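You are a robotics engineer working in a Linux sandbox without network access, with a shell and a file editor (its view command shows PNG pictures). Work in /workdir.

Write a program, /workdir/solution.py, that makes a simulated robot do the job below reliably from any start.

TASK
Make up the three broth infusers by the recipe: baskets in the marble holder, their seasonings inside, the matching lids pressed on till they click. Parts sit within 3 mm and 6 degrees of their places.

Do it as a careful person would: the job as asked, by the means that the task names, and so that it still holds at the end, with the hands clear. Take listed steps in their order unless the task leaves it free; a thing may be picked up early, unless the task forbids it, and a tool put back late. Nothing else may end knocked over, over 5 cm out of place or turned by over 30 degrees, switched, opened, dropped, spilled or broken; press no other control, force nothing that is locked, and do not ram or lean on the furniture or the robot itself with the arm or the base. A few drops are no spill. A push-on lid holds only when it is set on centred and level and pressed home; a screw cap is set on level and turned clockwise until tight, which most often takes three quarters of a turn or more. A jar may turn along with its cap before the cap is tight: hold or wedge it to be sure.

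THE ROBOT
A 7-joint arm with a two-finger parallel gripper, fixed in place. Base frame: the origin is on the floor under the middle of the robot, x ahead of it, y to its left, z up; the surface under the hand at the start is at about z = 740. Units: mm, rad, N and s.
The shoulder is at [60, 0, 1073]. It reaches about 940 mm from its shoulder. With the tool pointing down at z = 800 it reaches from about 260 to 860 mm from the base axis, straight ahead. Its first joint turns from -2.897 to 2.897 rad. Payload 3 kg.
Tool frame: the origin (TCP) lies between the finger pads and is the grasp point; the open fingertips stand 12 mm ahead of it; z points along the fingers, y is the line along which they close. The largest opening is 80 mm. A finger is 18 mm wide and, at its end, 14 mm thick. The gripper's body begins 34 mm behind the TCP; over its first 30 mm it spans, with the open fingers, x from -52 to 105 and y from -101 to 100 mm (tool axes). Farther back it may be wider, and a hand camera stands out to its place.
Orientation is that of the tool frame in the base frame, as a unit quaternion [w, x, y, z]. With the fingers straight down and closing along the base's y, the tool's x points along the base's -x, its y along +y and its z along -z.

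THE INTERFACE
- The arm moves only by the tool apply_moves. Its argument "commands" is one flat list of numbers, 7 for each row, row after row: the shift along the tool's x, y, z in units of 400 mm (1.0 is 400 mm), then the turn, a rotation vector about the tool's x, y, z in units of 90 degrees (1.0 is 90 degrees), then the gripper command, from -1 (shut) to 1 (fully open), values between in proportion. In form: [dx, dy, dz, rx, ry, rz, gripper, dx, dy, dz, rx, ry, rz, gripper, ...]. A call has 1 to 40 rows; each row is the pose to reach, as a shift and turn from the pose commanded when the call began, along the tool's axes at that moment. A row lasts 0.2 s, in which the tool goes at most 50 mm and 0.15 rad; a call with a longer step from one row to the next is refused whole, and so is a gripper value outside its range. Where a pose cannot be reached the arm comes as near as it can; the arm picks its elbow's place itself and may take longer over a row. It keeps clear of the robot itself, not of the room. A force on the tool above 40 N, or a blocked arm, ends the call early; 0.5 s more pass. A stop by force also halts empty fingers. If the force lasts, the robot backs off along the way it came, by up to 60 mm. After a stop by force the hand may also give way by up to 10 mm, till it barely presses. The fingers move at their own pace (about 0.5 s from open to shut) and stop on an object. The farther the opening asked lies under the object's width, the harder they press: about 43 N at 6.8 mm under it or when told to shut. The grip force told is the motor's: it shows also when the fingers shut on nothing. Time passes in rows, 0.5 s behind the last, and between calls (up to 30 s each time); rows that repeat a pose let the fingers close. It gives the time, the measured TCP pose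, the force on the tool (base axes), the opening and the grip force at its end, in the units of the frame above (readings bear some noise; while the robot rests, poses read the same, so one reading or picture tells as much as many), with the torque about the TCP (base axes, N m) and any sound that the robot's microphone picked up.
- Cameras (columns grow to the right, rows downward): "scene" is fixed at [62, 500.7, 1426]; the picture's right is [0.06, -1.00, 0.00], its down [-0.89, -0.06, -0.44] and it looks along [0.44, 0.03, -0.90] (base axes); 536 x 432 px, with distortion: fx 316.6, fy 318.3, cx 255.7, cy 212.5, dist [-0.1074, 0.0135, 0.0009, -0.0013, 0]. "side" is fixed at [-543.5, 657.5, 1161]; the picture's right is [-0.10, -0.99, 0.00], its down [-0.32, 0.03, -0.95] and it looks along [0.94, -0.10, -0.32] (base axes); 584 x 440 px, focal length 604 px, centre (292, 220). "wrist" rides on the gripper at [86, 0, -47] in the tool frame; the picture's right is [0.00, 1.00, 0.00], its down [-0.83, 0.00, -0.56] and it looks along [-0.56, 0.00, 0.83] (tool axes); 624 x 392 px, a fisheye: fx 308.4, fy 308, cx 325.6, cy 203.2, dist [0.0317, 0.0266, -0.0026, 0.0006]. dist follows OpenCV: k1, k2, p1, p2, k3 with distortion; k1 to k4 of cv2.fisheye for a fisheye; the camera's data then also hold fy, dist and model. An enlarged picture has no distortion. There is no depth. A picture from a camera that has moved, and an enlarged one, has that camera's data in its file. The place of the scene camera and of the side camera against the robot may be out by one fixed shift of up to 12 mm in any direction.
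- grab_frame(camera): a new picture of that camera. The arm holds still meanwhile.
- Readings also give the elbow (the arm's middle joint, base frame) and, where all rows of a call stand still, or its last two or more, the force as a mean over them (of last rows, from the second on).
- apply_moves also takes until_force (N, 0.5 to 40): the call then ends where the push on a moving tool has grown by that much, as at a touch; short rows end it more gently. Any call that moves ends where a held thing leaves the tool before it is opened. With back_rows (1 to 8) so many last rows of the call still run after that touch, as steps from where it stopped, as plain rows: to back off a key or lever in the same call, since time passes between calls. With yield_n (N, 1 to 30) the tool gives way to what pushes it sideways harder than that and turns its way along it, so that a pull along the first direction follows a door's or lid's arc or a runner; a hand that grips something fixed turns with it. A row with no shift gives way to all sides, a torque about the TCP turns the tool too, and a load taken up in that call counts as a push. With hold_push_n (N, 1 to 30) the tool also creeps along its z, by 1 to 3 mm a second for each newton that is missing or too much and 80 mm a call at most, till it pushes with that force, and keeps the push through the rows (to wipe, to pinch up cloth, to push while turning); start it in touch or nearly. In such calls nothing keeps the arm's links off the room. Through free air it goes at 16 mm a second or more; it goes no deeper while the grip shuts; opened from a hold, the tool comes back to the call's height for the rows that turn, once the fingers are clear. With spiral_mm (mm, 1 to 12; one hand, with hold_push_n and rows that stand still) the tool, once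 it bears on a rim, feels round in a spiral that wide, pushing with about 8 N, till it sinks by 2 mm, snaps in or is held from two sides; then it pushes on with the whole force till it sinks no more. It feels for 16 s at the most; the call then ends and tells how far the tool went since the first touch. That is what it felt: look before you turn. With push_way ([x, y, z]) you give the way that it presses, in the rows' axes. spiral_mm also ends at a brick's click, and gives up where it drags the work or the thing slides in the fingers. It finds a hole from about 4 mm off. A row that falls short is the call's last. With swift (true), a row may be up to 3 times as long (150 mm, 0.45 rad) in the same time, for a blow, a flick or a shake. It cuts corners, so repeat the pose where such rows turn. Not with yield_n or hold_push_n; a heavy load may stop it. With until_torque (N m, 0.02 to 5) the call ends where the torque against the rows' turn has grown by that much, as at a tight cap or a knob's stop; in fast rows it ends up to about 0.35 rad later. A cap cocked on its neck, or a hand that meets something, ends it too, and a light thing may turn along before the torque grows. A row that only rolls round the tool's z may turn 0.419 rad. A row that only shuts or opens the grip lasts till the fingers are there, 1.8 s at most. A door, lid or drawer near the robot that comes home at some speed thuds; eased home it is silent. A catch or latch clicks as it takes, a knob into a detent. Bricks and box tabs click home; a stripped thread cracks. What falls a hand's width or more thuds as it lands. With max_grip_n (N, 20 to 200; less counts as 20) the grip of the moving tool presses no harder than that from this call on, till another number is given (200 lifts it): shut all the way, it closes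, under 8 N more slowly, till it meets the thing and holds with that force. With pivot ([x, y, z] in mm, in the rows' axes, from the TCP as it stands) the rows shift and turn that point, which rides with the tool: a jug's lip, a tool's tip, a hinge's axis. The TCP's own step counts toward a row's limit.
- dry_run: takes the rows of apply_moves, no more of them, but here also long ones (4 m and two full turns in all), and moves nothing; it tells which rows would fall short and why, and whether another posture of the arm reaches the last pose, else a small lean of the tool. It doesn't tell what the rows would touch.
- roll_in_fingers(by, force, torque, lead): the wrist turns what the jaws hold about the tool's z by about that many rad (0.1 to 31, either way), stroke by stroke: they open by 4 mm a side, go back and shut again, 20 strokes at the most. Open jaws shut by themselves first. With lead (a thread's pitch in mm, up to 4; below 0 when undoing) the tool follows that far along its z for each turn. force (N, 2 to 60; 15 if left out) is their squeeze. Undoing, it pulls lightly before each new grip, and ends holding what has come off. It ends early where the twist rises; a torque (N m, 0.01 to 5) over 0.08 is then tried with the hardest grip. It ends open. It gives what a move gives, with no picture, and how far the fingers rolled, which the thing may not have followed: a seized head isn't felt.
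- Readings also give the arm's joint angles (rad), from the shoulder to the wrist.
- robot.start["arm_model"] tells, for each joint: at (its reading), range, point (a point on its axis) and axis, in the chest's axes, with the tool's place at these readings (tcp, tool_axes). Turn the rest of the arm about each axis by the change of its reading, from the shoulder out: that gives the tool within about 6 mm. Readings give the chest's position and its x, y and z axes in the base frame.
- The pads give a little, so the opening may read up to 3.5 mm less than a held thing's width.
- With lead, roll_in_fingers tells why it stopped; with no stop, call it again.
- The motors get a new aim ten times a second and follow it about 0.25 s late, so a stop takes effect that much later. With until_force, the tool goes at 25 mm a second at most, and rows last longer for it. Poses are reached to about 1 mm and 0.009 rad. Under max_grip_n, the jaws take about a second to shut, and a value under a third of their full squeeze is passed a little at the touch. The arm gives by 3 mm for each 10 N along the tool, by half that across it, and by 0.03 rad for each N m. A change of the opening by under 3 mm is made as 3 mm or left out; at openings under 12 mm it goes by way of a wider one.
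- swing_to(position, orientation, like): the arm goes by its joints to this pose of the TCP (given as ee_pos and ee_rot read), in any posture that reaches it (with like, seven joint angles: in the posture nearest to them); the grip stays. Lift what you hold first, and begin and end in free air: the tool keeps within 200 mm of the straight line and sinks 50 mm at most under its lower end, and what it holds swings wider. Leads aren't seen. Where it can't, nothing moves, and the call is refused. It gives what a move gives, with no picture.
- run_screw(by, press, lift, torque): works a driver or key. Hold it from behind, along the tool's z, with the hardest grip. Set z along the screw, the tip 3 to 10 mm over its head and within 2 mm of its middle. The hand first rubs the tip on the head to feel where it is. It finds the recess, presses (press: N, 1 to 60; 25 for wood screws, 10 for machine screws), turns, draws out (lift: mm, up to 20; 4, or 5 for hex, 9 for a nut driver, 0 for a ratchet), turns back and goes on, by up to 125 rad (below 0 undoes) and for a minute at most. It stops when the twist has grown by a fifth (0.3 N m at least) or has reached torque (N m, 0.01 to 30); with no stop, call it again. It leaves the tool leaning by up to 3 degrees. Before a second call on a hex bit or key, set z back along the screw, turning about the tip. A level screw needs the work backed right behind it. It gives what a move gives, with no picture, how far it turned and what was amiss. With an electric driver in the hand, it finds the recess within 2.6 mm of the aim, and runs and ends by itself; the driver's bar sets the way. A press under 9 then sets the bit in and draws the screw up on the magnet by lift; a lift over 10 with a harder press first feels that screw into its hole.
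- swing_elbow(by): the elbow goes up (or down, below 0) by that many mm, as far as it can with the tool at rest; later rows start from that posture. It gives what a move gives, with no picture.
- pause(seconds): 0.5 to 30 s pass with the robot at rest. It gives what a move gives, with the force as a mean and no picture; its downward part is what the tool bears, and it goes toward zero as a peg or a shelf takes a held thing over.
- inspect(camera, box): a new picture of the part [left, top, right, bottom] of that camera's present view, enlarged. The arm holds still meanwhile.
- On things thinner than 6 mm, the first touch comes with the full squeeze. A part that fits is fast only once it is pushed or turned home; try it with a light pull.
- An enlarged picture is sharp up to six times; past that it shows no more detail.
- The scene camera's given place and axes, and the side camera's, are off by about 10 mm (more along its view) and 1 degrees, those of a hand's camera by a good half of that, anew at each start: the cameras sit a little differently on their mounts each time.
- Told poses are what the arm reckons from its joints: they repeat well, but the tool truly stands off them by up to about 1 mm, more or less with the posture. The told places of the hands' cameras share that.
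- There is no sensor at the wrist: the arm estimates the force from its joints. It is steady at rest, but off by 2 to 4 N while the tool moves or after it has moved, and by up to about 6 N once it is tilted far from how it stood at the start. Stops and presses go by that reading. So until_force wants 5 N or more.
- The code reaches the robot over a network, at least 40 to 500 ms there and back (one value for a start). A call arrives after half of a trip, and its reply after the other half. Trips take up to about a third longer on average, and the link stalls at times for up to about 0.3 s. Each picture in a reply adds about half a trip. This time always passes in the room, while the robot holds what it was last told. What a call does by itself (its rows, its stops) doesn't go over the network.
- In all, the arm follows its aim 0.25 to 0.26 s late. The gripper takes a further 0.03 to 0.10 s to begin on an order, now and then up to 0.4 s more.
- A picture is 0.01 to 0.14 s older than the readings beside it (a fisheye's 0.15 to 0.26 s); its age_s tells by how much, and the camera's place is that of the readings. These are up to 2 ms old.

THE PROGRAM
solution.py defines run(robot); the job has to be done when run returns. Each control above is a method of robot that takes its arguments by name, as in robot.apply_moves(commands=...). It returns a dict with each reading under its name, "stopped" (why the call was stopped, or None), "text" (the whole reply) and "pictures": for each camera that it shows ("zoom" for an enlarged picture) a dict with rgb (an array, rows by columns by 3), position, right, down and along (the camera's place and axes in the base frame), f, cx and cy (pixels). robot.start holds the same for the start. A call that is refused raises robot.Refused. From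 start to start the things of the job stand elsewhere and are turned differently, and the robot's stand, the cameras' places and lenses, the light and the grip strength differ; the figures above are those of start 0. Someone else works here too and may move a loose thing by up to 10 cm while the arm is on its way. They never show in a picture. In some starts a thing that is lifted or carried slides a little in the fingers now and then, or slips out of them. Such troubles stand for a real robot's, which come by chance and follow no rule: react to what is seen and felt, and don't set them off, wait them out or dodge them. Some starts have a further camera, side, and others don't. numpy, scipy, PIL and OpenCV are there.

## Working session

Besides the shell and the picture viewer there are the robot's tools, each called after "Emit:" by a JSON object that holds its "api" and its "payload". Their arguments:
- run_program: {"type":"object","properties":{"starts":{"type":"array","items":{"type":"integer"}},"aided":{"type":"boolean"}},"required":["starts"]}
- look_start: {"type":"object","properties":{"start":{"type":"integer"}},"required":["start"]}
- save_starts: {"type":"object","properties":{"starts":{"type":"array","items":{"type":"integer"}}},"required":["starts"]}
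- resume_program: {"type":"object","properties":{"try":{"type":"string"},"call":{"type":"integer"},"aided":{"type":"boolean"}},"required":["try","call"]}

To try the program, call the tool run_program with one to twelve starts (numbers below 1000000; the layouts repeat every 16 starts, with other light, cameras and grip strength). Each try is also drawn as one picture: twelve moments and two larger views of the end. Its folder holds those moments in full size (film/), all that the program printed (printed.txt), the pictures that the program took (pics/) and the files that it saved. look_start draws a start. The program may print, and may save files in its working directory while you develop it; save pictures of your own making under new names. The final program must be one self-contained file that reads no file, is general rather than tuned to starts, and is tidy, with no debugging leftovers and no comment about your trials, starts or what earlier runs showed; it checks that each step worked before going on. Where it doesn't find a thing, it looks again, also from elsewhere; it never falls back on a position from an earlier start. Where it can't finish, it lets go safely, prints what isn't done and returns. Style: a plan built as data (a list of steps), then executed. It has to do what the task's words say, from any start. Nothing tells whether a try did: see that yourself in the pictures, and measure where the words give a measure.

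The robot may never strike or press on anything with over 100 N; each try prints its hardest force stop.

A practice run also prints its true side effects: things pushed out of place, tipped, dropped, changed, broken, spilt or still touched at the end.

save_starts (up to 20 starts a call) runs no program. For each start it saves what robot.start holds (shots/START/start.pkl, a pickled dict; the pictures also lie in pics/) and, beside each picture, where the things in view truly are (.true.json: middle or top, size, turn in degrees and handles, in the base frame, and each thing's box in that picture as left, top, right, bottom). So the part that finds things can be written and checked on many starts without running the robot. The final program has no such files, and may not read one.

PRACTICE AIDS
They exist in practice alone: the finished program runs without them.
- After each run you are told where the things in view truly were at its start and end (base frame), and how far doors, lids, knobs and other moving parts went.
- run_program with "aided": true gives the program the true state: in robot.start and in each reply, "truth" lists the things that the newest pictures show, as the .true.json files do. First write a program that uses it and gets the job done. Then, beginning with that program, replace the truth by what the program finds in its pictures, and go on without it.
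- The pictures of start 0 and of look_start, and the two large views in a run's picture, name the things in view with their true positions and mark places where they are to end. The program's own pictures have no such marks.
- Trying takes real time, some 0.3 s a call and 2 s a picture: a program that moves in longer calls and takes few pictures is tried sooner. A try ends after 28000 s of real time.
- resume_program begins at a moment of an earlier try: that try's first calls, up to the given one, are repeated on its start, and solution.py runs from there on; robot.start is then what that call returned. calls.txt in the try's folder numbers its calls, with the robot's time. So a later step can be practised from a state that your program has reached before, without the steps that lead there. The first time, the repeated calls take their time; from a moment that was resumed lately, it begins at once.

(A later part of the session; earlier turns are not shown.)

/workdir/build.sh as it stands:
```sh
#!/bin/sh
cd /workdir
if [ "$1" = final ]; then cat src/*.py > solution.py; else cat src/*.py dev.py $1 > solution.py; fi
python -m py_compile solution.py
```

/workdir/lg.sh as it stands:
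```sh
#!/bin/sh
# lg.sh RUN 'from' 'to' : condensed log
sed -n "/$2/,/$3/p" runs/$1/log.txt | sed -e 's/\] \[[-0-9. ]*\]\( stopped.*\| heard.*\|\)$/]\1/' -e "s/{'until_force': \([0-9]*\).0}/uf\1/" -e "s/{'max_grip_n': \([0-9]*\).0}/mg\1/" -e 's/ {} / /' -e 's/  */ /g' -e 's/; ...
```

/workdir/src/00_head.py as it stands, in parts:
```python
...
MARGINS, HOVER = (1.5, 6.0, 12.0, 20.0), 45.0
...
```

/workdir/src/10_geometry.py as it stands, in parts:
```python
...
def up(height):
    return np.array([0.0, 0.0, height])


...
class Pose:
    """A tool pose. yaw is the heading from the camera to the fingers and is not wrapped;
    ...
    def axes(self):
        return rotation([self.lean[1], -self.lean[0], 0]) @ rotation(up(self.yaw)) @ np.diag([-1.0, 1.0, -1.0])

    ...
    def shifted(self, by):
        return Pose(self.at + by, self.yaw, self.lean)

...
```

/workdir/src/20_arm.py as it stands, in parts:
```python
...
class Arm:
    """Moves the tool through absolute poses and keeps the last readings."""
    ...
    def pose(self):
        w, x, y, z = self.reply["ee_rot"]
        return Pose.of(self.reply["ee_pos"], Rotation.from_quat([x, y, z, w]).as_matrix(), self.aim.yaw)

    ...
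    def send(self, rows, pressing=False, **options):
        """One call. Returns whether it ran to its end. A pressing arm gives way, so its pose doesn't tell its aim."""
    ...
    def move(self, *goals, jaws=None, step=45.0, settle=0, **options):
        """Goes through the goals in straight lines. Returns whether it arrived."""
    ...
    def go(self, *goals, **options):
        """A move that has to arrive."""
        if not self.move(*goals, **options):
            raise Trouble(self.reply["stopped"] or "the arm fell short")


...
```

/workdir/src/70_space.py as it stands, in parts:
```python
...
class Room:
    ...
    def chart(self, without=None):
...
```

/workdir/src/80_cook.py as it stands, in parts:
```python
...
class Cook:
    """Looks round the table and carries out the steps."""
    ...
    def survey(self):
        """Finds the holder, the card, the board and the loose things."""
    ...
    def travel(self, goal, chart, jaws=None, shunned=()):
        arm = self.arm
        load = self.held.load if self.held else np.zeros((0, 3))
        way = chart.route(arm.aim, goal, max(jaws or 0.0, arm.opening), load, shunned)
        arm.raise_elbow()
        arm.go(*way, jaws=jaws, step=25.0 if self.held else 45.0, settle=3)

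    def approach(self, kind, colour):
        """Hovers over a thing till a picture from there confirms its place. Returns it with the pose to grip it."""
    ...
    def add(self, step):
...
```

Emit:
{"api": "resume_program", "payload": {"try": "022_start14", "call": 198}}

```text
start 14: the program ran to its end; ended at 472 s after 70 calls; force stops 0; side effects: inf mushroom broken; picture: runs/035_start14/film.png
truly, at the start (base frame, mm): yellow infuser basket middle [728.0, -88.0, 767.0], turned -110.0 degrees; bouillon cube middle [769.0, 481.0, 759.0], turned -111.0 degrees; ginger chunk middle [706.0, 424.0, 760.0], turned -98.0 degrees; lime chunk middle [643.0, 367.0, 761.0], turned -85.0 degrees; spring onion chunk middle [589.0, 490.0, 760.0], turned -72.0 degrees; red infuser basket middle [814.0, -97.0, 767.0], turned -87.0 degrees; bouillon cube middle [766.0, 421.0, 759.0], turned -109.0 degrees; small peeled clove middle [649.0, 487.0, 760.0], turned -96.0 degrees; lemongrass chunk middle [583.0, 371.0, 759.0], turned -83.0 degrees; red cherry pepper middle [702.0, 364.0, 760.0], turned -70.0 degrees; green infuser basket middle [526.0, -6.0, 767.0], turned -100.0 degrees; bouillon cube middle [762.0, 361.0, 759.0], turned -107.0 degrees; carrot chunk middle [646.0, 427.0, 759.0], turned -94.0 degrees; mushroom cap middle [586.0, 431.0, 760.0], turned -81.0 degrees; small shallot middle [709.0, 484.0, 760.0], turned -118.0 degrees; yellow infuser lid middle [905.0, -110.0, 755.0], turned -82.0 degrees
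truly, at the end (base frame, mm): yellow infuser basket middle [725.0, 202.0, 777.0], turned -110.0 degrees; red infuser basket middle [726.0, 110.0, 777.0], turned -87.0 degrees; green infuser basket middle [727.0, 18.0, 777.0], turned -101.0 degrees; carrot chunk middle [646.0, 427.0, 759.0], turned -94.0 degrees; mushroom cap middle [586.0, 431.0, 760.0], turned -81.0 degrees; yellow infuser lid middle [905.0, -110.0, 755.0], turned -82.0 degrees; red infuser lid middle [606.0, -112.0, 755.0], turned -91.0 degrees; green infuser lid middle [689.0, -186.0, 755.0], turned -103.0 degrees; black prep board middle [666.0, 426.0, 746.0], turned -93.0 degrees; carrying handle middle [696.0, 570.0, 795.0], turned -90.0 degrees; green fork tip middle [631.0, 660.0, 749.0], turned -90.0 degrees; white fork tip middle [631.0, 710.0, 749.0], turned -90.0 degrees; red fork tip middle [631.0, 760.0, 749.0], turned -90.0 degrees; marble holder middle [711.0, 110.0, 755.0], turned -90.0 degrees; blue fork tip middle [643.0, 810.0, 749.0], turned -90.0 degrees; fork block middle [750.0, 785.0, 821.0], turned -90.0 degrees
['every row is in reach', 'pictures', 'stopped', 'text'] None 402.5
19.2 6.3/18.7,6.3/18.7 5.9/18.7,5.5/18.7 6.5/18.7,5.5/18.7 6.2/18.7,6.3/18.7 2.9/19.4,3.2/19.4 5.9/18.7,6.6/18.5 5.4/18.7,5.9/18.7 5.5/18.7,5.7/18.7 2.1/19.4,3.2/19.4 6.3/18.7,6.5/18.5 6.2/18.7,6.2/18.5 6.3/18.7,6.3/18.7 6.5/18.7,6.6/18.7 6.2/18.5,6.2/18.5 6.2/18.5,6.3/18.5 6.2/18.7,5.9/18.5 6.4/18.7,6.3/18.7 6.1/18.7,5.9/18.5 5.7/18.5,6.3/18.5 5.7/18.5,5.9/18.5
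18.5 33.6/18.4,0.1/18.2# 0.1/18.2,0.0/18.2 0.0/18.2,0.0/18.2
```

```bash
cd /workdir && cat > x4.py <<'EOF'
def run(robot):
    arm=Arm(robot); arm.jaws=38; p0=arm.pose; P=builtins.print
    def trial(a,b):
        t=arm.reply['time']
        arm.jaws=b; arm.send([p0.shifted(up(1.2))]); r=arm.reply; s='!' if r['stopped'] else ''
        arm.send([p0]); r2=arm.reply; s+='#' if r2['stopped'] else ''
        arm.jaws=a; arm.send([p0]); s+='?' if arm.reply['stopped'] else ''
        f,g=r['grasp_force'],r2['grasp_force']
        return (f"{f:.1f}/{r['opening']:.1f}>" if abs(f-g)>1.5 else "")+f"{g:.1f}{s}",g
    for b in (19.2,19.5,19.8,19.0,18.8,18.6):
        R=[]
        for _ in range(24):
            R.append(trial(38,b))
            if len(R)>2 and max(f for s,f in R[-3:])<0.3: break
        P(b,*[s for s,f in R])
        if len(R)<24 and b<19.7: break
EOF
./build.sh x4.py
```

```text
(no output)
```

Emit:
{"api": "resume_program", "payload": {"try": "022_start13", "call": 199}}

```text
start 13: the program ran to its end; ended at 564 s after 93 calls; force stops 0; side effects: inf mushroom broken; picture: runs/036_start13/film.png
truly, at the start (base frame, mm): yellow infuser basket middle [568.0, 440.0, 767.0], turned -42.0 degrees; bouillon cube middle [226.0, 854.0, 759.0], turned -78.0 degrees; ginger chunk middle [205.0, 772.0, 760.0], turned -65.0 degrees; lime chunk middle [183.0, 690.0, 761.0], turned -52.0 degrees; spring onion chunk middle [71.0, 763.0, 760.0], turned -39.0 degrees; red infuser basket middle [637.0, 488.0, 767.0], turned -52.0 degrees; bouillon cube middle [256.0, 802.0, 759.0], turned -76.0 degrees; small peeled clove middle [123.0, 793.0, 760.0], turned -63.0 degrees; lemongrass chunk middle [131.0, 659.0, 759.0], turned -50.0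 degrees; red cherry pepper middle [235.0, 720.0, 760.0], turned -37.0 degrees; green infuser basket middle [527.0, 373.0, 767.0], turned -44.0 degrees; bouillon cube middle [287.0, 750.0, 759.0], turned -74.0 degrees; carrot chunk middle [153.0, 741.0, 759.0], turned -61.0 degrees; mushroom cap middle [101.0, 711.0, 760.0], turned -48.0 degrees; small shallot middle [174.0, 823.0, 760.0], turned -85.0 degrees; yellow infuser lid middle [741.0, 555.0, 755.0], turned -65.0 degrees
truly, at the end (base frame, mm): yellow infuser basket middle [370.0, 656.0, 777.0], turned -42.0 degrees; ginger chunk middle [369.0, 665.0, 777.0], turned -124.0 degrees; spring onion chunk middle [377.0, 645.0, 762.0], turned 19.0 degrees; red infuser basket middle [436.0, 592.0, 777.0], turned -49.0 degrees; bouillon cube middle [450.0, 591.0, 761.0], turned -147.0 degrees; green infuser basket middle [501.0, 527.0, 777.0], turned -44.0 degrees; bouillon cube middle [511.0, 524.0, 761.0], turned -61.0 degrees; carrot chunk middle [153.0, 741.0, 759.0], turned -61.0 degrees; mushroom cap middle [100.0, 711.0, 760.0], turned -51.0 degrees; yellow infuser lid middle [741.0, 555.0, 755.0], turned -65.0 degrees; red infuser lid middle [457.0, 269.0, 755.0], turned -76.0 degrees; green infuser lid middle [668.0, 375.0, 755.0], turned -40.0 degrees; black prep board middle [170.0, 751.0, 746.0], turned -60.0 degrees; carrying handle middle [89.0, 895.0, 795.0], turned -45.0 degrees; green fork tip middle [-21.0, 913.0, 749.0], turned -45.0 degrees; white fork tip middle [-56.0, 948.0, 749.0], turned -45.0 degrees
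19.2 2.0 5.6 6.4 6.5 5.9 5.9 6.9 6.2 6.0 6.1 5.9 6.1 6.4 5.7 6.2 6.3 6.7 6.7 6.7 5.9 6.5 6.6 6.3 5.8
19.5 1.0 1.1 5.6 1.3 0.1 0.1 0.0
```

```bash
cd /workdir
cat > x4.py <<'EOF'
def run(robot):
    arm=Arm(robot); arm.jaws=38; p0=arm.pose; P=builtins.print
    def trial(a,b,dz):
        t=arm.reply['time']
        arm.jaws=b; arm.send([p0.shifted(up(dz))] if dz else [arm.aim]); r=arm.reply; s='!' if r['stopped'] else ''
        arm.send([p0]); r2=arm.reply; s+='#' if r2['stopped'] else ''
        arm.jaws=a; arm.send([p0]); s+='?' if arm.reply['stopped'] else ''
        f,g=r['grasp_force'],r2['grasp_force']
        return (f"{f:.1f}/{r['opening']:.1f}>" if abs(f-g)>1.5 else "")+f"{g:.1f}{s}",g
    for a,b,dz in SERIES:
        R=[]
        for _ in range(24):
            R.append(trial(a,b,dz))
            if len(R)>2 and max(f for s,f in R[-3:])<0.3: break
        P(a,b,dz,*[s for s,f in R])
        if len(R)<24 and b<19.7: break
SERIES=((38,19.2,0),(38,19.0,1.2),(38,19.0,0),(28,19.0,0),(38,18.8,1.2),(38,18.6,1.2))
EOF
./build.sh x4.py
```

```text
(no output)
```

Emit:
{"api": "resume_program", "payload": {"try": "022_start13", "call": 199}}

```text
start 13: the program ran to its end; ended at 879 s after 336 calls; force stops 0; side effects: inf mushroom broken; picture: runs/037_start13/film.png
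truly, at the start (base frame, mm): yellow infuser basket middle [568.0, 440.0, 767.0], turned -42.0 degrees; bouillon cube middle [226.0, 854.0, 759.0], turned -78.0 degrees; ginger chunk middle [205.0, 772.0, 760.0], turned -65.0 degrees; lime chunk middle [183.0, 690.0, 761.0], turned -52.0 degrees; spring onion chunk middle [71.0, 763.0, 760.0], turned -39.0 degrees; red infuser basket middle [637.0, 488.0, 767.0], turned -52.0 degrees; bouillon cube middle [256.0, 802.0, 759.0], turned -76.0 degrees; small peeled clove middle [123.0, 793.0, 760.0], turned -63.0 degrees; lemongrass chunk middle [131.0, 659.0, 759.0], turned -50.0 degrees; red cherry pepper middle [235.0, 720.0, 760.0], turned -37.0 degrees; green infuser basket middle [527.0, 373.0, 767.0], turned -44.0 degrees; bouillon cube middle [287.0, 750.0, 759.0], turned -74.0 degrees; carrot chunk middle [153.0, 741.0, 759.0], turned -61.0 degrees; mushroom cap middle [101.0, 711.0, 760.0], turned -48.0 degrees; small shallot middle [174.0, 823.0, 760.0], turned -85.0 degrees; yellow infuser lid middle [741.0, 555.0, 755.0], turned -65.0 degrees
truly, at the end (base frame, mm): yellow infuser basket middle [370.0, 656.0, 777.0], turned -42.0 degrees; ginger chunk middle [369.0, 665.0, 777.0], turned -124.0 degrees; spring onion chunk middle [377.0, 645.0, 762.0], turned 19.0 degrees; red infuser basket middle [436.0, 592.0, 777.0], turned -49.0 degrees; bouillon cube middle [450.0, 591.0, 761.0], turned -147.0 degrees; green infuser basket middle [501.0, 527.0, 777.0], turned -44.0 degrees; bouillon cube middle [511.0, 524.0, 761.0], turned -61.0 degrees; carrot chunk middle [153.0, 741.0, 759.0], turned -61.0 degrees; mushroom cap middle [96.0, 711.0, 760.0], turned -47.0 degrees; yellow infuser lid middle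 [741.0, 555.0, 755.0], turned -65.0 degrees; red infuser lid middle [457.0, 269.0, 755.0], turned -76.0 degrees; green infuser lid middle [668.0, 375.0, 755.0], turned -40.0 degrees; black prep board middle [170.0, 751.0, 746.0], turned -60.0 degrees; carrying handle middle [89.0, 895.0, 795.0], turned -45.0 degrees; green fork tip middle [-21.0, 913.0, 749.0], turned -45.0 degrees; white fork tip middle [-56.0, 948.0, 749.0], turned -45.0 degrees
38 19.2 0 2.2 5.6 5.9 6.4 5.7 6.3 6.0 6.1 5.9 6.1 5.5 6.3 5.8 5.9 6.2 5.9 6.5 5.8 5.8 6.0 6.5 6.1 6.3 5.9
38 19.0 1.2 6.7 2.8! 7.2! 5.8 6.9 2.8 6.5 6.1 5.6 6.8 5.7 5.7 5.7 5.9 5.8 6.5 2.7 6.3 6.0 2.5 7.2! 3.4 6.9 6.5
38 19.0 0 6.9 2.9 6.1! 2.8 7.0 6.0 6.3 2.4# 6.5 6.4 3.3 6.2 6.5 3.5 6.1 5.3 6.1 3.0! 6.7 6.7 3.4 6.9! 6.0 6.1
28 19.0 0 6.6 5.8! 3.0 7.1 6.3 2.5 6.5 6.8 2.5 7.1! 6.3 2.4! 6.9 6.6 6.4 6.5 6.4 2.5 5.9! 6.4 2.9 6.1! 5.9 3.5!
38 18.8 1.2 7.6 3.3 6.7! 3.4 6.4 3.1 7.1! 3.1 6.4! 3.1 5.8! 2.3 6.6 0.0 0.2 0.0
```

```bash
cd /workdir && sed -i 's/^SERIES=.*/SERIES=((38,19.15,0),(38,19.15,0),(38,19.0,0),(38,19.3,0),(38,18.8,0),(38,18.6,0))/' x4.py && ./build.sh x4.py && grep -n "^ *19[345] " runs/021_start1/log.txt | cut -c1-140
```

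```text
236:  193 t406 4 {} j38 [594.7 412.9 811.6] err [ 0.6 -0.3  0.4] y1.85 l0.00 o37.0 g0 [-1.  2. -2.] [ 0.5  0.7  0.2  1.7 -0.2  0.7 -1.7]
237:  194 t409 12 {'until_force': 8.0, 'max_grip_n': 200.0} j38 [593.8 412.7 765.7] err [-0.3 -0.5 -0.5] y1.86 l0.00 o37.0 g0 [-1.  2. -1.] 
238:  195 t410 1 {} j18 [593.8 412.6 765.7] err [ 0.  -0.1  0. ] y1.86 l0.01 o19.0 g4 [-1.  1. -2.] [ 0.5  0.8  0.2  1.7 -0.2  0.7 -1.7]
```

Emit:
{"api": "resume_program", "payload": {"try": "021_start1", "call": 194}}

```text
start 1: the program ran to its end; ended at 423 s after 12 calls; force stops 0; side effects: inf mushroom broken; picture: runs/038_start1/film.png
truly, at the start (base frame, mm): yellow infuser basket middle [722.0, -82.0, 767.0], turned -88.0 degrees; bouillon cube middle [769.0, 485.0, 759.0], turned -104.0 degrees; ginger chunk middle [713.0, 422.0, 760.0], turned -91.0 degrees; lime chunk middle [657.0, 358.0, 761.0], turned -78.0 degrees; spring onion chunk middle [589.0, 474.0, 760.0], turned -65.0 degrees; red infuser basket middle [896.0, -90.0, 767.0], turned -75.0 degrees; bouillon cube middle [772.0, 425.0, 759.0], turned -102.0 degrees; small peeled clove middle [649.0, 478.0, 760.0], turned -89.0 degrees; lemongrass chunk middle [597.0, 354.0, 759.0], turned -76.0 degrees; red cherry pepper middle [716.0, 362.0, 760.0], turned -63.0 degrees; green infuser basket middle [545.0, -81.0, 767.0], turned -114.0 degrees; bouillon cube middle [776.0, 365.0, 759.0], turned -100.0 degrees; carrot chunk middle [653.0, 418.0, 759.0], turned -87.0 degrees; mushroom cap middle [593.0, 414.0, 760.0], turned -74.0 degrees; small shallot middle [709.0, 481.0, 760.0], turned -111.0 degrees; yellow infuser lid middle [838.0, -185.0, 755.0], turned -111.0 degrees
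truly, at the end (base frame, mm): yellow infuser basket middle [726.0, 202.0, 777.0], turned -88.0 degrees; bouillon cube middle [732.0, 186.0, 761.0], turned -61.0 degrees; ginger chunk middle [741.0, 204.0, 775.0], turned 10.0 degrees; lime chunk middle [710.0, 203.0, 763.0], turned -97.0 degrees; spring onion chunk middle [733.0, 207.0, 762.0], turned 58.0 degrees; red infuser basket middle [726.0, 110.0, 777.0], turned -120.0 degrees; bouillon cube middle [733.0, 97.0, 761.0], turned -95.0 degrees; small peeled clove middle [728.0, 129.0, 763.0], turned 157.0 degrees; lemongrass chunk middle [739.0, 113.0, 761.0], turned 180.0 degrees; red cherry pepper middle [709.0, 116.0, 762.0], turned 107.0 degrees; green infuser basket middle [727.0, 18.0, 777.0], turned -114.0 degrees; bouillon cube middle [734.0, 11.0, 761.0], turned -114.0 degrees; carrot chunk middle [653.0, 418.0, 759.0], turned -87.0 degrees; mushroom cap middle [592.0, 413.0, 760.0], turned -74.0 degrees; small shallot middle [716.0, 28.0, 763.0], turned -91.0 degrees; yellow infuser lid middle [838.0, -185.0, 755.0], turned -111.0 degrees
38 19.15 0 2.3 33.2/16.8>0.0 0.1 0.0
```

```bash
cd /workdir && cat > x5.py <<'EOF'
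def run(robot):
    cook=Cook(robot); cook.survey(); arm=cook.arm; P=builtins.print
    held=cook.approach("mushroom",""); cook.travel(held.grip.shifted(up(HOVER)), cook.room.chart(), 38.0)
    arm.go(held.grip, step=5.0, settle=2); p0=arm.aim; P('calls',_n[0])
    def trial(a,b,dz):
        arm.jaws=b; arm.send([p0.shifted(up(dz))] if dz else [arm.aim]); r=arm.reply; s='!' if r['stopped'] else ''
        arm.send([p0]); r2=arm.reply; s+='#' if r2['stopped'] else ''
        arm.jaws=a; arm.send([p0]); s+='?' if arm.reply['stopped'] else ''
        f,g=r['grasp_force'],r2['grasp_force']
        return (f"{f:.1f}/{r['opening']:.1f}>" if abs(f-g)>1.5 else "")+f"{g:.1f}{s}",g
    for a,b,dz in SERIES:
        R=[]
        for _ in range(20):
            R.append(trial(a,b,dz))
            if len(R)>2 and max(f for s,f in R[-3:])<0.3: break
        P(a,b,dz,*[s for s,f in R])
        if len(R)<20 and b<19.7: break
SERIES=((38,19.5,0),(38,19.15,0),(38,18.5,0),(38,18,0))
EOF
./build.sh x5.py
```

```text
(no output)
```

Emit:
{"api": "run_program", "payload": {"starts": [1]}}

```text
start 1: the program ran to its end; ended at 101 s after 55 calls; force stops 0; side effects: inf mushroom broken; picture: runs/039_start1/film.png
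truly, at the start (base frame, mm): yellow infuser basket middle [722.0, -82.0, 767.0], turned -88.0 degrees; bouillon cube middle [769.0, 485.0, 759.0], turned -104.0 degrees; ginger chunk middle [713.0, 422.0, 760.0], turned -91.0 degrees; lime chunk middle [657.0, 358.0, 761.0], turned -78.0 degrees; spring onion chunk middle [589.0, 474.0, 760.0], turned -65.0 degrees; red infuser basket middle [896.0, -90.0, 767.0], turned -75.0 degrees; bouillon cube middle [772.0, 425.0, 759.0], turned -102.0 degrees; small peeled clove middle [649.0, 478.0, 760.0], turned -89.0 degrees; lemongrass chunk middle [597.0, 354.0, 759.0], turned -76.0 degrees; red cherry pepper middle [716.0, 362.0, 760.0], turned -63.0 degrees; green infuser basket middle [545.0, -81.0, 767.0], turned -114.0 degrees; bouillon cube middle [776.0, 365.0, 759.0], turned -100.0 degrees; carrot chunk middle [653.0, 418.0, 759.0], turned -87.0 degrees; mushroom cap middle [593.0, 414.0, 760.0], turned -74.0 degrees; small shallot middle [709.0, 481.0, 760.0], turned -111.0 degrees; yellow infuser lid middle [838.0, -185.0, 755.0], turned -111.0 degrees
truly, at the end (base frame, mm): yellow infuser basket middle [722.0, -82.0, 767.0], turned -88.0 degrees; bouillon cube middle [769.0, 485.0, 759.0], turned -104.0 degrees; ginger chunk middle [713.0, 422.0, 760.0], turned -91.0 degrees; lime chunk middle [657.0, 358.0, 761.0], turned -78.0 degrees; spring onion chunk middle [589.0, 474.0, 760.0], turned -65.0 degrees; red infuser basket middle [896.0, -90.0, 767.0], turned -75.0 degrees; bouillon cube middle [772.0, 425.0, 759.0], turned -102.0 degrees; small peeled clove middle [649.0, 478.0, 760.0], turned -89.0 degrees; lemongrass chunk middle [597.0, 354.0, 759.0], turned -76.0 degrees; red cherry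 pepper middle [716.0, 362.0, 760.0], turned -63.0 degrees; green infuser basket middle [545.0, -81.0, 767.0], turned -114.0 degrees; bouillon cube middle [776.0, 365.0, 759.0], turned -100.0 degrees; carrot chunk middle [653.0, 418.0, 759.0], turned -87.0 degrees; mushroom cap middle [593.0, 414.0, 760.0], turned -75.0 degrees; small shallot middle [709.0, 481.0, 760.0], turned -111.0 degrees; yellow infuser lid middle [838.0, -185.0, 755.0], turned -111.0 degrees
calls 28
38 19.5 0 1.3 0.8 5.5 1.6 5.9 1.0 0.0 0.1 0.0
```

```bash
cd /workdir; cat > x4.py <<'EOF'
def run(robot):
    arm=Arm(robot); arm.jaws=38; p0=arm.pose; P=builtins.print
    def show(tag): r=arm.reply; return f"{tag} o{r['opening']:.1f} g{r['grasp_force']:.1f} f{r['wrist_force'][2]:.0f} {np.round(arm.pose.at-p0.at,1)}"+(' STOP' if r['stopped'] else '')
    for n in range(14):
        pre=19.6 if n<7 else 19.3
        arm.move(p0,jaws=26,step=4,settle=2); arm.move(arm.aim,jaws=21.2); c=arm.pose; arm.move(arm.aim,jaws=26)
        arm.move(c.shifted(up(14)),step=5,settle=1); arm.move(arm.aim,jaws=pre)
        arm.move(c.shifted(up(12)),step=2,settle=1); e=(arm.pose.at-c.at)*[1,1,0]
        arm.move(c.shifted(-e),step=1.0,settle=1); a=show('in'); 
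        arm.move(c.shifted(up(30)),step=8,settle=3); b=show('up')
        arm.move(c.shifted(up(0.5)),step=4,settle=2); arm.move(arm.aim,jaws=26)
        P(pre,a,b)
EOF
./build.sh x4.py
```

```text
(no output)
```

Emit:
{"api": "resume_program", "payload": {"try": "039_start1", "call": 28}}

```text
start 1: the program ran to its end; ended at 310 s after 140 calls; force stops 0; side effects: inf mushroom broken; picture: runs/040_start1/film.png
truly, at the start (base frame, mm): yellow infuser basket middle [722.0, -82.0, 767.0], turned -88.0 degrees; bouillon cube middle [769.0, 485.0, 759.0], turned -104.0 degrees; ginger chunk middle [713.0, 422.0, 760.0], turned -91.0 degrees; lime chunk middle [657.0, 358.0, 761.0], turned -78.0 degrees; spring onion chunk middle [589.0, 474.0, 760.0], turned -65.0 degrees; red infuser basket middle [896.0, -90.0, 767.0], turned -75.0 degrees; bouillon cube middle [772.0, 425.0, 759.0], turned -102.0 degrees; small peeled clove middle [649.0, 478.0, 760.0], turned -89.0 degrees; lemongrass chunk middle [597.0, 354.0, 759.0], turned -76.0 degrees; red cherry pepper middle [716.0, 362.0, 760.0], turned -63.0 degrees; green infuser basket middle [545.0, -81.0, 767.0], turned -114.0 degrees; bouillon cube middle [776.0, 365.0, 759.0], turned -100.0 degrees; carrot chunk middle [653.0, 418.0, 759.0], turned -87.0 degrees; mushroom cap middle [593.0, 414.0, 760.0], turned -74.0 degrees; small shallot middle [709.0, 481.0, 760.0], turned -111.0 degrees; yellow infuser lid middle [838.0, -185.0, 755.0], turned -111.0 degrees
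truly, at the end (base frame, mm): yellow infuser basket middle [722.0, -82.0, 767.0], turned -88.0 degrees; bouillon cube middle [769.0, 485.0, 759.0], turned -104.0 degrees; ginger chunk middle [713.0, 422.0, 760.0], turned -91.0 degrees; lime chunk middle [657.0, 358.0, 761.0], turned -78.0 degrees; spring onion chunk middle [589.0, 474.0, 760.0], turned -65.0 degrees; red infuser basket middle [896.0, -90.0, 767.0], turned -75.0 degrees; bouillon cube middle [772.0, 425.0, 759.0], turned -102.0 degrees; small peeled clove middle [649.0, 478.0, 760.0], turned -89.0 degrees; lemongrass chunk middle [597.0, 354.0, 759.0], turned -76.0 degrees; red cherry pepper middle [716.0, 362.0, 760.0], turned -63.0 degrees; green infuser basket middle [545.0, -81.0, 767.0], turned -114.0 degrees; bouillon cube middle [776.0, 365.0, 759.0], turned -100.0 degrees; carrot chunk middle [653.0, 418.0, 759.0], turned -87.0 degrees; mushroom cap middle [594.0, 413.0, 760.0], turned -76.0 degrees; small shallot middle [709.0, 481.0, 760.0], turned -111.0 degrees; yellow infuser lid middle [838.0, -185.0, 755.0], turned -111.0 degrees
19.6 in o19.6 g1.3 f2 [0.2 0.  0.4] up o19.6 g2.3 f-2 [ 0.1  0.  29.5]
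19.6 in o19.9 g1.1 f1 [-0.4 -0.8  0.3] up o19.9 g1.1 f-1 [-1.  -0.2 29.6]
19.6 in o19.3 g0.0 f-1 [ 0.6 -0.3  0.3] up o19.3 g0.1 f-2 [-0.5  0.6 29.3]
19.6 in o19.3 g0.0 f-1 [ 0.   0.6 -0.7] up o19.3 g0.0 f-2 [-0.1  0.4 29.2]
19.6 in o19.3 g0.2 f-1 [ 0.  -0.2  0.4] up o19.3 g0.0 f-2 [ 0.  -0.4 30.7]
19.6 in o19.3 g0.0 f-1 [-0.2  0.   1. ] up o19.3 g0.1 f-1 [ 0.4  0.  30.5]
19.6 in o19.3 g0.0 f0 [0.1 0.8 0.9] up o19.3 g0.0 f-2 [-0.9  0.1 30.4]
19.3 in o19.3 g0.1 f0 [ 0.2  1.1 -1. ] up o19.3 g0.0 f-2 [-1.  -0.1 30.3]
19.3 in o19.3 g0.1 f-1 [ 0.5  0.  -0.3] up o19.3 g0.1 f-2 [-0.4  0.6 30.4]
19.3 in o19.3 g0.0 f-1 [0.6 0.2 0.2] up o19.3 g0.1 f-1 [ 0.7 -0.6 29.7]
19.3 in o19.3 g0.0 f-1 [-0.2  0.2 -0.1] up o19.3 g0.0 f-2 [ 0.8 -0.3 30.6]
19.3 in o19.3 g0.0 f-1 [-0.5  0.1  0.2] up o19.3 g0.1 f-2 [-0.6  0.9 29.4]
19.3 in o19.3 g0.0 f-1 [0.8 0.7 1. ] up o19.3 g0.0 f-1 [ 0.1  1.1 30.5]
19.3 in o19.3 g0.1 f-1 [0.  0.1 0.3] up o19.3 g0.1 f-3 [ 0.  -0.3 30.5]
```

```bash
cd /workdir && cat > x4.py <<'EOF'
def run(robot):
    arm=Arm(robot); arm.jaws=38; p0=arm.pose; P=builtins.print
    def show(tag): r=arm.reply; return f"{tag} t{r['time']:.1f} o{r['opening']:.1f} g{r['grasp_force']:.1f} {np.round(arm.pose.at-p0.at,1)} y{arm.pose.yaw-p0.yaw:.2f}"+(' STOP' if r['stopped'] else '')
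    for n in range(3):
        arm.reply=robot.roll_in_fingers(by=-0.1,force=3.0,lead=-0.5); P(show('roll'),[l for l in arm.reply['text'].split('\n') if not l.split(':')[0] in arm.reply and len(l)>8][:3])
        arm.aim=arm.pose; arm.jaws=arm.opening
        arm.move(arm.aim); P(show('hold'))
        arm.move(arm.aim.shifted(up(20)),step=8,settle=1); P(show('up'))
        arm.move(arm.aim.shifted(up(-20)),step=5,settle=1); arm.move(arm.aim,jaws=30); arm.move(p0,settle=1)
EOF
./build.sh x4.py
```

```text
(no output)
```

Emit:
{"api": "resume_program", "payload": {"try": "039_start1", "call": 28}}

```text
start 1: the program ran to its end; ended at 106 s after 18 calls; force stops 0; side effects: none; picture: runs/041_start1/film.png
truly, at the start (base frame, mm): yellow infuser basket middle [722.0, -82.0, 767.0], turned -88.0 degrees; bouillon cube middle [769.0, 485.0, 759.0], turned -104.0 degrees; ginger chunk middle [713.0, 422.0, 760.0], turned -91.0 degrees; lime chunk middle [657.0, 358.0, 761.0], turned -78.0 degrees; spring onion chunk middle [589.0, 474.0, 760.0], turned -65.0 degrees; red infuser basket middle [896.0, -90.0, 767.0], turned -75.0 degrees; bouillon cube middle [772.0, 425.0, 759.0], turned -102.0 degrees; small peeled clove middle [649.0, 478.0, 760.0], turned -89.0 degrees; lemongrass chunk middle [597.0, 354.0, 759.0], turned -76.0 degrees; red cherry pepper middle [716.0, 362.0, 760.0], turned -63.0 degrees; green infuser basket middle [545.0, -81.0, 767.0], turned -114.0 degrees; bouillon cube middle [776.0, 365.0, 759.0], turned -100.0 degrees; carrot chunk middle [653.0, 418.0, 759.0], turned -87.0 degrees; mushroom cap middle [593.0, 414.0, 760.0], turned -74.0 degrees; small shallot middle [709.0, 481.0, 760.0], turned -111.0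 degrees; yellow infuser lid middle [838.0, -185.0, 755.0], turned -111.0 degrees
truly, at the end (base frame, mm): yellow infuser basket middle [722.0, -82.0, 767.0], turned -88.0 degrees; bouillon cube middle [769.0, 485.0, 759.0], turned -104.0 degrees; ginger chunk middle [713.0, 422.0, 760.0], turned -91.0 degrees; lime chunk middle [657.0, 358.0, 761.0], turned -78.0 degrees; spring onion chunk middle [589.0, 474.0, 760.0], turned -65.0 degrees; red infuser basket middle [896.0, -90.0, 767.0], turned -75.0 degrees; small peeled clove middle [649.0, 478.0, 760.0], turned -89.0 degrees; lemongrass chunk middle [597.0, 354.0, 759.0], turned -76.0 degrees; green infuser basket middle [545.0, -81.0, 767.0], turned -114.0 degrees; carrot chunk middle [653.0, 418.0, 759.0], turned -87.0 degrees; mushroom cap middle [593.0, 413.0, 760.0], turned -58.0 degrees; small shallot middle [709.0, 481.0, 760.0], turned -111.0 degrees; yellow infuser lid middle [838.0, -185.0, 755.0], turned -111.0 degrees; red infuser lid middle [637.0, -231.0, 755.0], turned -102.0 degrees; green infuser lid middle [740.0, -218.0, 755.0], turned -93.0 degrees; black prep board middle [673.0, 419.0, 746.0], turned -86.0 degrees
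roll t76.5 o25.5 g0.2 [ 0.1 -0.3  0.2] y0.10 []
hold t77.4 o25.5 g0.0 [ 0.1 -0.2  0.2] y0.10
up t79.0 o25.5 g0.0 [-0.1 -0.2 19.6] y0.10
roll t88.0 o25.8 g0.0 [0.5 0.6 0.1] y0.09 []
hold t88.9 o25.8 g0.0 [0.5 0.6 0.1] y0.09
up t90.5 o25.8 g0.1 [ 0.2  0.4 20.5] y0.09
roll t99.6 o25.8 g0.1 [ 0.2 -0.2  0. ] y0.10 []
hold t100.6 o25.8 g0.0 [ 0.2 -0.2  0. ] y0.10
up t102.1 o25.8 g0.1 [ 0.2  0.2 20.3] y0.10
```

```bash
cd /workdir && cat > x4.py <<'EOF'
def run(robot):
    arm=Arm(robot); arm.jaws=38; p0=arm.pose; P=builtins.print
    def show(tag): r=arm.reply; return f"{tag} t{r['time']:.1f} o{r['opening']:.1f} g{r['grasp_force']:.1f} {np.round(arm.pose.at-p0.at,1)} y{arm.pose.yaw-p0.yaw:.2f}"+(' STOP' if r['stopped'] else '')
    for kw in (dict(by=-4.0,lead=-0.5),dict(by=-4.0),dict(by=-1.0,lead=-0.5),dict(by=-7.0,lead=-4.0)):
        arm.reply=robot.roll_in_fingers(force=3.0,**kw); P(kw,show('roll'),[l for l in arm.reply['text'].split('\n') if 'roll' in l or 'stop' in l or 'off' in l])
        arm.aim=arm.pose; arm.jaws=arm.opening
        arm.move(arm.aim); P(show('hold'))
        arm.move(arm.aim.shifted(up(20)),step=8,settle=1); P(show('up'))
        arm.move(p0,step=5,settle=1); arm.move(arm.aim,jaws=30); arm.move(p0,settle=1)
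EOF
./build.sh x4.py
```

```text
(no output)
```

Emit:
{"api": "resume_program", "payload": {"try": "039_start1", "call": 28}}

```text
start 1: the program ran to its end; ended at 165 s after 24 calls; force stops 0; side effects: inf mushroom broken; picture: runs/042_start1/film.png
truly, at the start (base frame, mm): yellow infuser basket middle [722.0, -82.0, 767.0], turned -88.0 degrees; bouillon cube middle [769.0, 485.0, 759.0], turned -104.0 degrees; ginger chunk middle [713.0, 422.0, 760.0], turned -91.0 degrees; lime chunk middle [657.0, 358.0, 761.0], turned -78.0 degrees; spring onion chunk middle [589.0, 474.0, 760.0], turned -65.0 degrees; red infuser basket middle [896.0, -90.0, 767.0], turned -75.0 degrees; bouillon cube middle [772.0, 425.0, 759.0], turned -102.0 degrees; small peeled clove middle [649.0, 478.0, 760.0], turned -89.0 degrees; lemongrass chunk middle [597.0, 354.0, 759.0], turned -76.0 degrees; red cherry pepper middle [716.0, 362.0, 760.0], turned -63.0 degrees; green infuser basket middle [545.0, -81.0, 767.0], turned -114.0 degrees; bouillon cube middle [776.0, 365.0, 759.0], turned -100.0 degrees; carrot chunk middle [653.0, 418.0, 759.0], turned -87.0 degrees; mushroom cap middle [593.0, 414.0, 760.0], turned -74.0 degrees; small shallot middle [709.0, 481.0, 760.0], turned -111.0 degrees; yellow infuser lid middle [838.0, -185.0, 755.0], turned -111.0 degrees
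truly, at the end (base frame, mm): yellow infuser basket middle [722.0, -82.0, 767.0], turned -88.0 degrees; bouillon cube middle [769.0, 485.0, 759.0], turned -104.0 degrees; ginger chunk middle [713.0, 422.0, 760.0], turned -91.0 degrees; lime chunk middle [657.0, 358.0, 761.0], turned -78.0 degrees; spring onion chunk middle [589.0, 474.0, 760.0], turned -65.0 degrees; red infuser basket middle [896.0, -90.0, 767.0], turned -75.0 degrees; small peeled clove middle [649.0, 478.0, 760.0], turned -89.0 degrees; lemongrass chunk middle [597.0, 354.0, 759.0], turned -76.0 degrees; green infuser basket middle [545.0, -81.0, 767.0], turned -114.0 degrees; carrot chunk middle [653.0, 418.0, 759.0], turned -87.0 degrees; mushroom cap middle [594.0, 413.0, 760.0], turned -53.0 degrees; small shallot middle [709.0, 481.0, 760.0], turned -111.0 degrees; yellow infuser lid middle [838.0, -185.0, 755.0], turned -111.0 degrees; red infuser lid middle [637.0, -231.0, 755.0], turned -102.0 degrees; green infuser lid middle [740.0, -218.0, 755.0], turned -93.0 degrees; black prep board middle [673.0, 419.0, 746.0], turned -86.0 degrees
{'by': -4.0, 'lead': -0.5} roll t89.5 o15.7 g18.5 [-0.3 -0.4  5.9] y0.84 STOP ['fingers rolled: -3.997', 'stopped: it has come off its thread and is still held']
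hold t91.0 o15.7 g0.0 [-0.3 -0.4  5.8] y0.84
up t92.5 o15.7 g0.0 [-0.3 -0.8 25.7] y0.84
{'by': -4.0} roll t115.2 o23.8 g0.0 [ 0.3 -2.3  0.5] y0.84 ['fingers rolled: -3.997']
hold t116.1 o23.8 g0.0 [ 0.3 -2.3  0.5] y0.84
up t117.7 o23.8 g0.1 [ 0.4 -2.5 20.3] y0.84
{'by': -1.0, 'lead': -0.5} roll t128.9 o26.0 g0.0 [ 0.1 -0.3 -0.3] y0.99 ['fingers rolled: -0.995']
hold t129.9 o26.0 g0.1 [ 0.1 -0.3 -0.3] y0.99
up t131.4 o26.0 g0.0 [ 0.1  0.  19.6] y0.99
{'by': -7.0, 'lead': -4.0} roll t156.2 o15.4 g17.8 [1.  0.3 7.9] y1.57 STOP ['fingers rolled: -4.712', 'stopped: it has come off its thread and is still held']
hold t157.6 o15.1 g0.0 [1.  0.3 7.9] y1.57
up t159.2 o15.1 g0.0 [ 0.5  0.1 28.3] y1.57
```

```bash
cd /workdir; ./lg.sh 022_start14 'add the carrot' 'press the' 14 | cut -c1-120; cat > x4.py <<'EOF'
def run(robot):
    arm=Arm(robot); arm.jaws=38; p0=arm.pose; P=builtins.print
    arm.move(p0.shifted(up(40)))
    p0=Pose(p0.at+[60,-4,0],p0.yaw+(np.pi/2 if abs(p0.axes[0,1])>0.7 else 0),p0.lean*0)
    arm.move(p0.shifted(up(40)),settle=1); arm.move(p0,step=6,settle=2); P(np.round(p0.axes[:,1],2))
    def trial(a,b):
        arm.jaws=a; arm.send([p0]); s='?' if arm.reply['stopped'] else ''
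        arm.jaws=b; arm.send([p0.shifted(up(0.6))]); r=arm.reply; s+='!' if r['stopped'] else ''
        arm.send([p0]); r2=arm.reply; s+='#' if r2['stopped'] else ''
        f,g=r['grasp_force'],r2['grasp_force']
        return (f"[{a}:{f:.0f}/{r['opening']:.1f}]" if abs(f-g)>1.5 else "")+f"{g:.0f}{s}",r2['opening']
    for b in (20.2,19.9,19.6,19.3,19.0,18.6,18.2,17.6):
        R=[trial(a,b) for a in (range(36,81,3) if b<20 else (40,60,80))]
        P(b,*[s for s,f in R],'o',sorted({o for s,o in R}))
EOF
./build.sh x4.py
```

```text
 == add the carrot of the green infuser cpu 38
 207 t421 12 j37 [644.3 428.4 810.2] err [-0.7 -0.2 -1. ] y1.88 l0.00 o36.7 g0 [-3. 0. -1.]
 208 look 44
 209 t423 4 j37 [646.1 428.5 811.8] err [ 1.1 -0. 0.6] y1.83 l0.00 o36.7 g0 [-0. 0. 1.]
 210 t426 12 {'until_force': 8.0, 'max_grip_n': 20.0} j37 [644.8 428.9 765.4] err [-0.2 0.4 -0.8] y1.83 l0.00 o36.7 g0 [
 211 t427 1 j0 [644.7 428.8 765.9] err [-0.1 -0.1 0.5] y1.83 l0.00 o18.9 g18 [-2. 1. -0.]
 212 t429 4 j0 [644.3 428.2 811.4] err [-0.7 -0.3 0.2] y1.83 l0.00 o18.9 g19 [-1. 2. -0.]
 213 t435 24 j0 [733. 24.6 835.5] err [-0.5 -0.5 -2. ] y2.42 l0.00 o18.9 g18 [-1. 0. -1.]
 214 t437 6 uf8 j0 [733.1 25. 820. ] err [-0.4 -0.1 0.5] y2.43 l0.00 o18.9 g18 [-1. 0. 0.]
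 215 t438 2 j32 [733.2 25. 820. ] err [0.1 0. 0. ] y2.43 l0.00 o31.9 g0 [-1. 0. 0.]
 216 t439 3 j32 [732.9 25.3 864.3] err [-0.3 0.3 -0.7] y2.43 l0.00 o31.9 g0 [-1. 0. -0.]
 217 t441 6 j80 [675.3 58.2 881.3] err [ 0.6 -0.2 0.4] y2.39 l0.35 o79.7 g0 [-2. 2. 0.]
 218 look 45
 basket [92.4 0.7 35.2] 0.98
```

Emit:
{"api": "resume_program", "payload": {"try": "022_start14", "call": 198}}

```text
start 14: the program ran to its end; ended at 757 s after 327 calls; force stops 0; side effects: inf carrot is still touched; picture: runs/043_start14/film.png
truly, at the start (base frame, mm): yellow infuser basket middle [728.0, -88.0, 767.0], turned -110.0 degrees; bouillon cube middle [769.0, 481.0, 759.0], turned -111.0 degrees; ginger chunk middle [706.0, 424.0, 760.0], turned -98.0 degrees; lime chunk middle [643.0, 367.0, 761.0], turned -85.0 degrees; spring onion chunk middle [589.0, 490.0, 760.0], turned -72.0 degrees; red infuser basket middle [814.0, -97.0, 767.0], turned -87.0 degrees; bouillon cube middle [766.0, 421.0, 759.0], turned -109.0 degrees; small peeled clove middle [649.0, 487.0, 760.0], turned -96.0 degrees; lemongrass chunk middle [583.0, 371.0, 759.0], turned -83.0 degrees; red cherry pepper middle [702.0, 364.0, 760.0], turned -70.0 degrees; green infuser basket middle [526.0, -6.0, 767.0], turned -100.0 degrees; bouillon cube middle [762.0, 361.0, 759.0], turned -107.0 degrees; carrot chunk middle [646.0, 427.0, 759.0], turned -94.0 degrees; mushroom cap middle [586.0, 431.0, 760.0], turned -81.0 degrees; small shallot middle [709.0, 484.0, 760.0], turned -118.0 degrees; yellow infuser lid middle [905.0, -110.0, 755.0], turned -82.0 degrees
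truly, at the end (base frame, mm): yellow infuser basket middle [725.0, 202.0, 777.0], turned -110.0 degrees; red infuser basket middle [726.0, 110.0, 777.0], turned -87.0 degrees; green infuser basket middle [727.0, 18.0, 777.0], turned -101.0 degrees; carrot chunk middle [647.0, 427.0, 760.0], turned -109.0 degrees; mushroom cap middle [586.0, 431.0, 760.0], turned -81.0 degrees; yellow infuser lid middle [905.0, -110.0, 755.0], turned -82.0 degrees; red infuser lid middle [606.0, -112.0, 755.0], turned -91.0 degrees; green infuser lid middle [689.0, -186.0, 755.0], turned -103.0 degrees; black prep board middle [666.0, 426.0, 746.0], turned -93.0 degrees; carrying handle middle [696.0, 570.0, 795.0], turned -90.0 degrees; green fork tip middle [631.0, 660.0, 749.0], turned -90.0 degrees; white fork tip middle [631.0, 710.0, 749.0], turned -90.0 degrees; marble holder middle [711.0, 110.0, 755.0], turned -90.0 degrees; red fork tip middle [631.0, 760.0, 749.0], turned -90.0 degrees; fork block middle [750.0, 785.0, 821.0], turned -90.0 degrees; recipe leaflet middle [935.0, 172.0, 873.0], turned -84.0 degrees
[-0.59 -0.81  0.  ]
20.2 0 0 0 o [20.3, 20.7]
19.9 0 0 0 0 0 0 0 0 0 0 0 0 0 0 0 o [19.6, 19.8, 20.2, 20.3]
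19.6 0 1 0 0 0 0 0 0 0 0 0 0 0 0 0 o [19.3, 19.4, 19.6]
19.3 0 0 0 0 0 0 0 0 0 0 0 0 0 0 0 o [19.4, 19.6]
19.0 2 0 0 0 0 0 0 0 0 2 0 0 1 1 1 o [19.3, 19.4]
18.6 2 34! 4 34! 3 [51:10/18.9]33# 3 34! 34! 3 [66:10/18.9]34# 3 3 3 34! o [18.4, 19.1]
18.2 4 4 5 4 [48:11/18.7]5 4 4 [57:15/18.7]4 4 [63:10/18.9]4 5 5 4 4 [78:11/18.9]5 o [19.1]
17.6 11 10 10 11 11 11 11 10 11 11 11 7 10 10 11 o [18.7, 18.9]
```

```bash
cd /workdir && cat > x4.py <<'EOF'
def run(robot):
    arm=Arm(robot); arm.jaws=38; p0=arm.pose; P=builtins.print
    arm.move(p0.shifted(up(40)))
    p0=Pose(p0.at+[60,-4,0],p0.yaw+(np.pi/2 if abs(p0.axes[0,1])>0.7 else 0),p0.lean*0)
    arm.move(p0.shifted(up(40)),settle=1); arm.move(p0,step=6,settle=2); said=set()
    def trial(a,b):
        arm.jaws=a; arm.send([p0]); s='?' if arm.reply['stopped'] else ''; t0=arm.reply['time']; out=[s]
        def note(r,tag):
            out.append(f"{tag}{r['time']-t0:.1f}:{r['grasp_force']:.0f}/{r['opening']:.1f}"+('!' if r['stopped'] else ''))
            if r['stopped']: said.add(r['stopped'])
        arm.jaws=b; arm.send([p0.shifted(up(0.6))]); note(arm.reply,'C')
        for _ in range(3): note(robot.grab_frame(camera='scene'),'p')
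        arm.send([p0]); note(arm.reply,'C'); arm.send([p0]); note(arm.reply,'C')
        P(b,*out)
    for b,n in ((18.6,9),(18.4,6),(18.2,6)):
        for k in range(n): trial(50+3*k,b)
    P(said)
EOF
./build.sh x4.py
```

```text
(no output)
```

Emit:
{"api": "resume_program", "payload": {"try": "022_start14", "call": 198}}

```text
start 14: the program crashed; ended at 410 s after 6 calls; force stops 0; side effects: inf carrot is still touched; picture: runs/044_start14/film.png
truly, at the start (base frame, mm): yellow infuser basket middle [728.0, -88.0, 767.0], turned -110.0 degrees; bouillon cube middle [769.0, 481.0, 759.0], turned -111.0 degrees; ginger chunk middle [706.0, 424.0, 760.0], turned -98.0 degrees; lime chunk middle [643.0, 367.0, 761.0], turned -85.0 degrees; spring onion chunk middle [589.0, 490.0, 760.0], turned -72.0 degrees; red infuser basket middle [814.0, -97.0, 767.0], turned -87.0 degrees; bouillon cube middle [766.0, 421.0, 759.0], turned -109.0 degrees; small peeled clove middle [649.0, 487.0, 760.0], turned -96.0 degrees; lemongrass chunk middle [583.0, 371.0, 759.0], turned -83.0 degrees; red cherry pepper middle [702.0, 364.0, 760.0], turned -70.0 degrees; green infuser basket middle [526.0, -6.0, 767.0], turned -100.0 degrees; bouillon cube middle [762.0, 361.0, 759.0], turned -107.0 degrees; carrot chunk middle [646.0, 427.0, 759.0], turned -94.0 degrees; mushroom cap middle [586.0, 431.0, 760.0], turned -81.0 degrees; small shallot middle [709.0, 484.0, 760.0], turned -118.0 degrees; yellow infuser lid middle [905.0, -110.0, 755.0], turned -82.0 degrees
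truly, at the end (base frame, mm): yellow infuser basket middle [725.0, 202.0, 777.0], turned -110.0 degrees; red infuser basket middle [726.0, 110.0, 777.0], turned -87.0 degrees; green infuser basket middle [727.0, 18.0, 777.0], turned -101.0 degrees; carrot chunk middle [646.0, 427.0, 760.0], turned -94.0 degrees; mushroom cap middle [586.0, 431.0, 760.0], turned -81.0 degrees; yellow infuser lid middle [905.0, -110.0, 755.0], turned -82.0 degrees; red infuser lid middle [606.0, -112.0, 755.0], turned -91.0 degrees; green infuser lid middle [689.0, -186.0, 755.0], turned -103.0 degrees; black prep board middle [666.0, 426.0, 746.0], turned -93.0 degrees; carrying handle middle [696.0, 570.0, 795.0], turned -90.0 degrees; green fork tip middle [631.0, 660.0, 749.0], turned -90.0 degrees; white fork tip middle [631.0, 710.0, 749.0], turned -90.0 degrees; marble holder middle [711.0, 110.0, 755.0], turned -90.0 degrees; red fork tip middle [631.0, 760.0, 749.0], turned -90.0 degrees; fork block middle [750.0, 785.0, 821.0], turned -90.0 degrees; recipe leaflet middle [935.0, 172.0, 873.0], turned -84.0 degrees
Traceback (most recent call last):
  File "solution.py", line 1408, in run
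    for k in range(n): trial(50+3*k,b)
                       ~~~~~^^^^^^^^^^
  File "solution.py", line 1404, in trial
    for _ in range(3): note(robot.grab_frame(camera='scene'),'p')
                       ~~~~^^^^^^^^^^^^^^^^^^^^^^^^^^^^^^^^^^^^^^
  File "solution.py", line 1401, in note
    out.append(f"{tag}{r['time']-t0:.1f}:{r['grasp_force']:.0f}/{r['opening']:.1f}"+('!' if r['stopped'] else ''))
                       ~^^^^^^^^
KeyError: 'time'
```

```bash
cd /workdir && sed -i "s/for _ in range(3): note(robot.grab_frame(camera='scene'),'p')/for _ in range(2): note(robot.pause(seconds=0.5),'p')/" x4.py && ./build.sh x4.py
```

```text
(no output)
```

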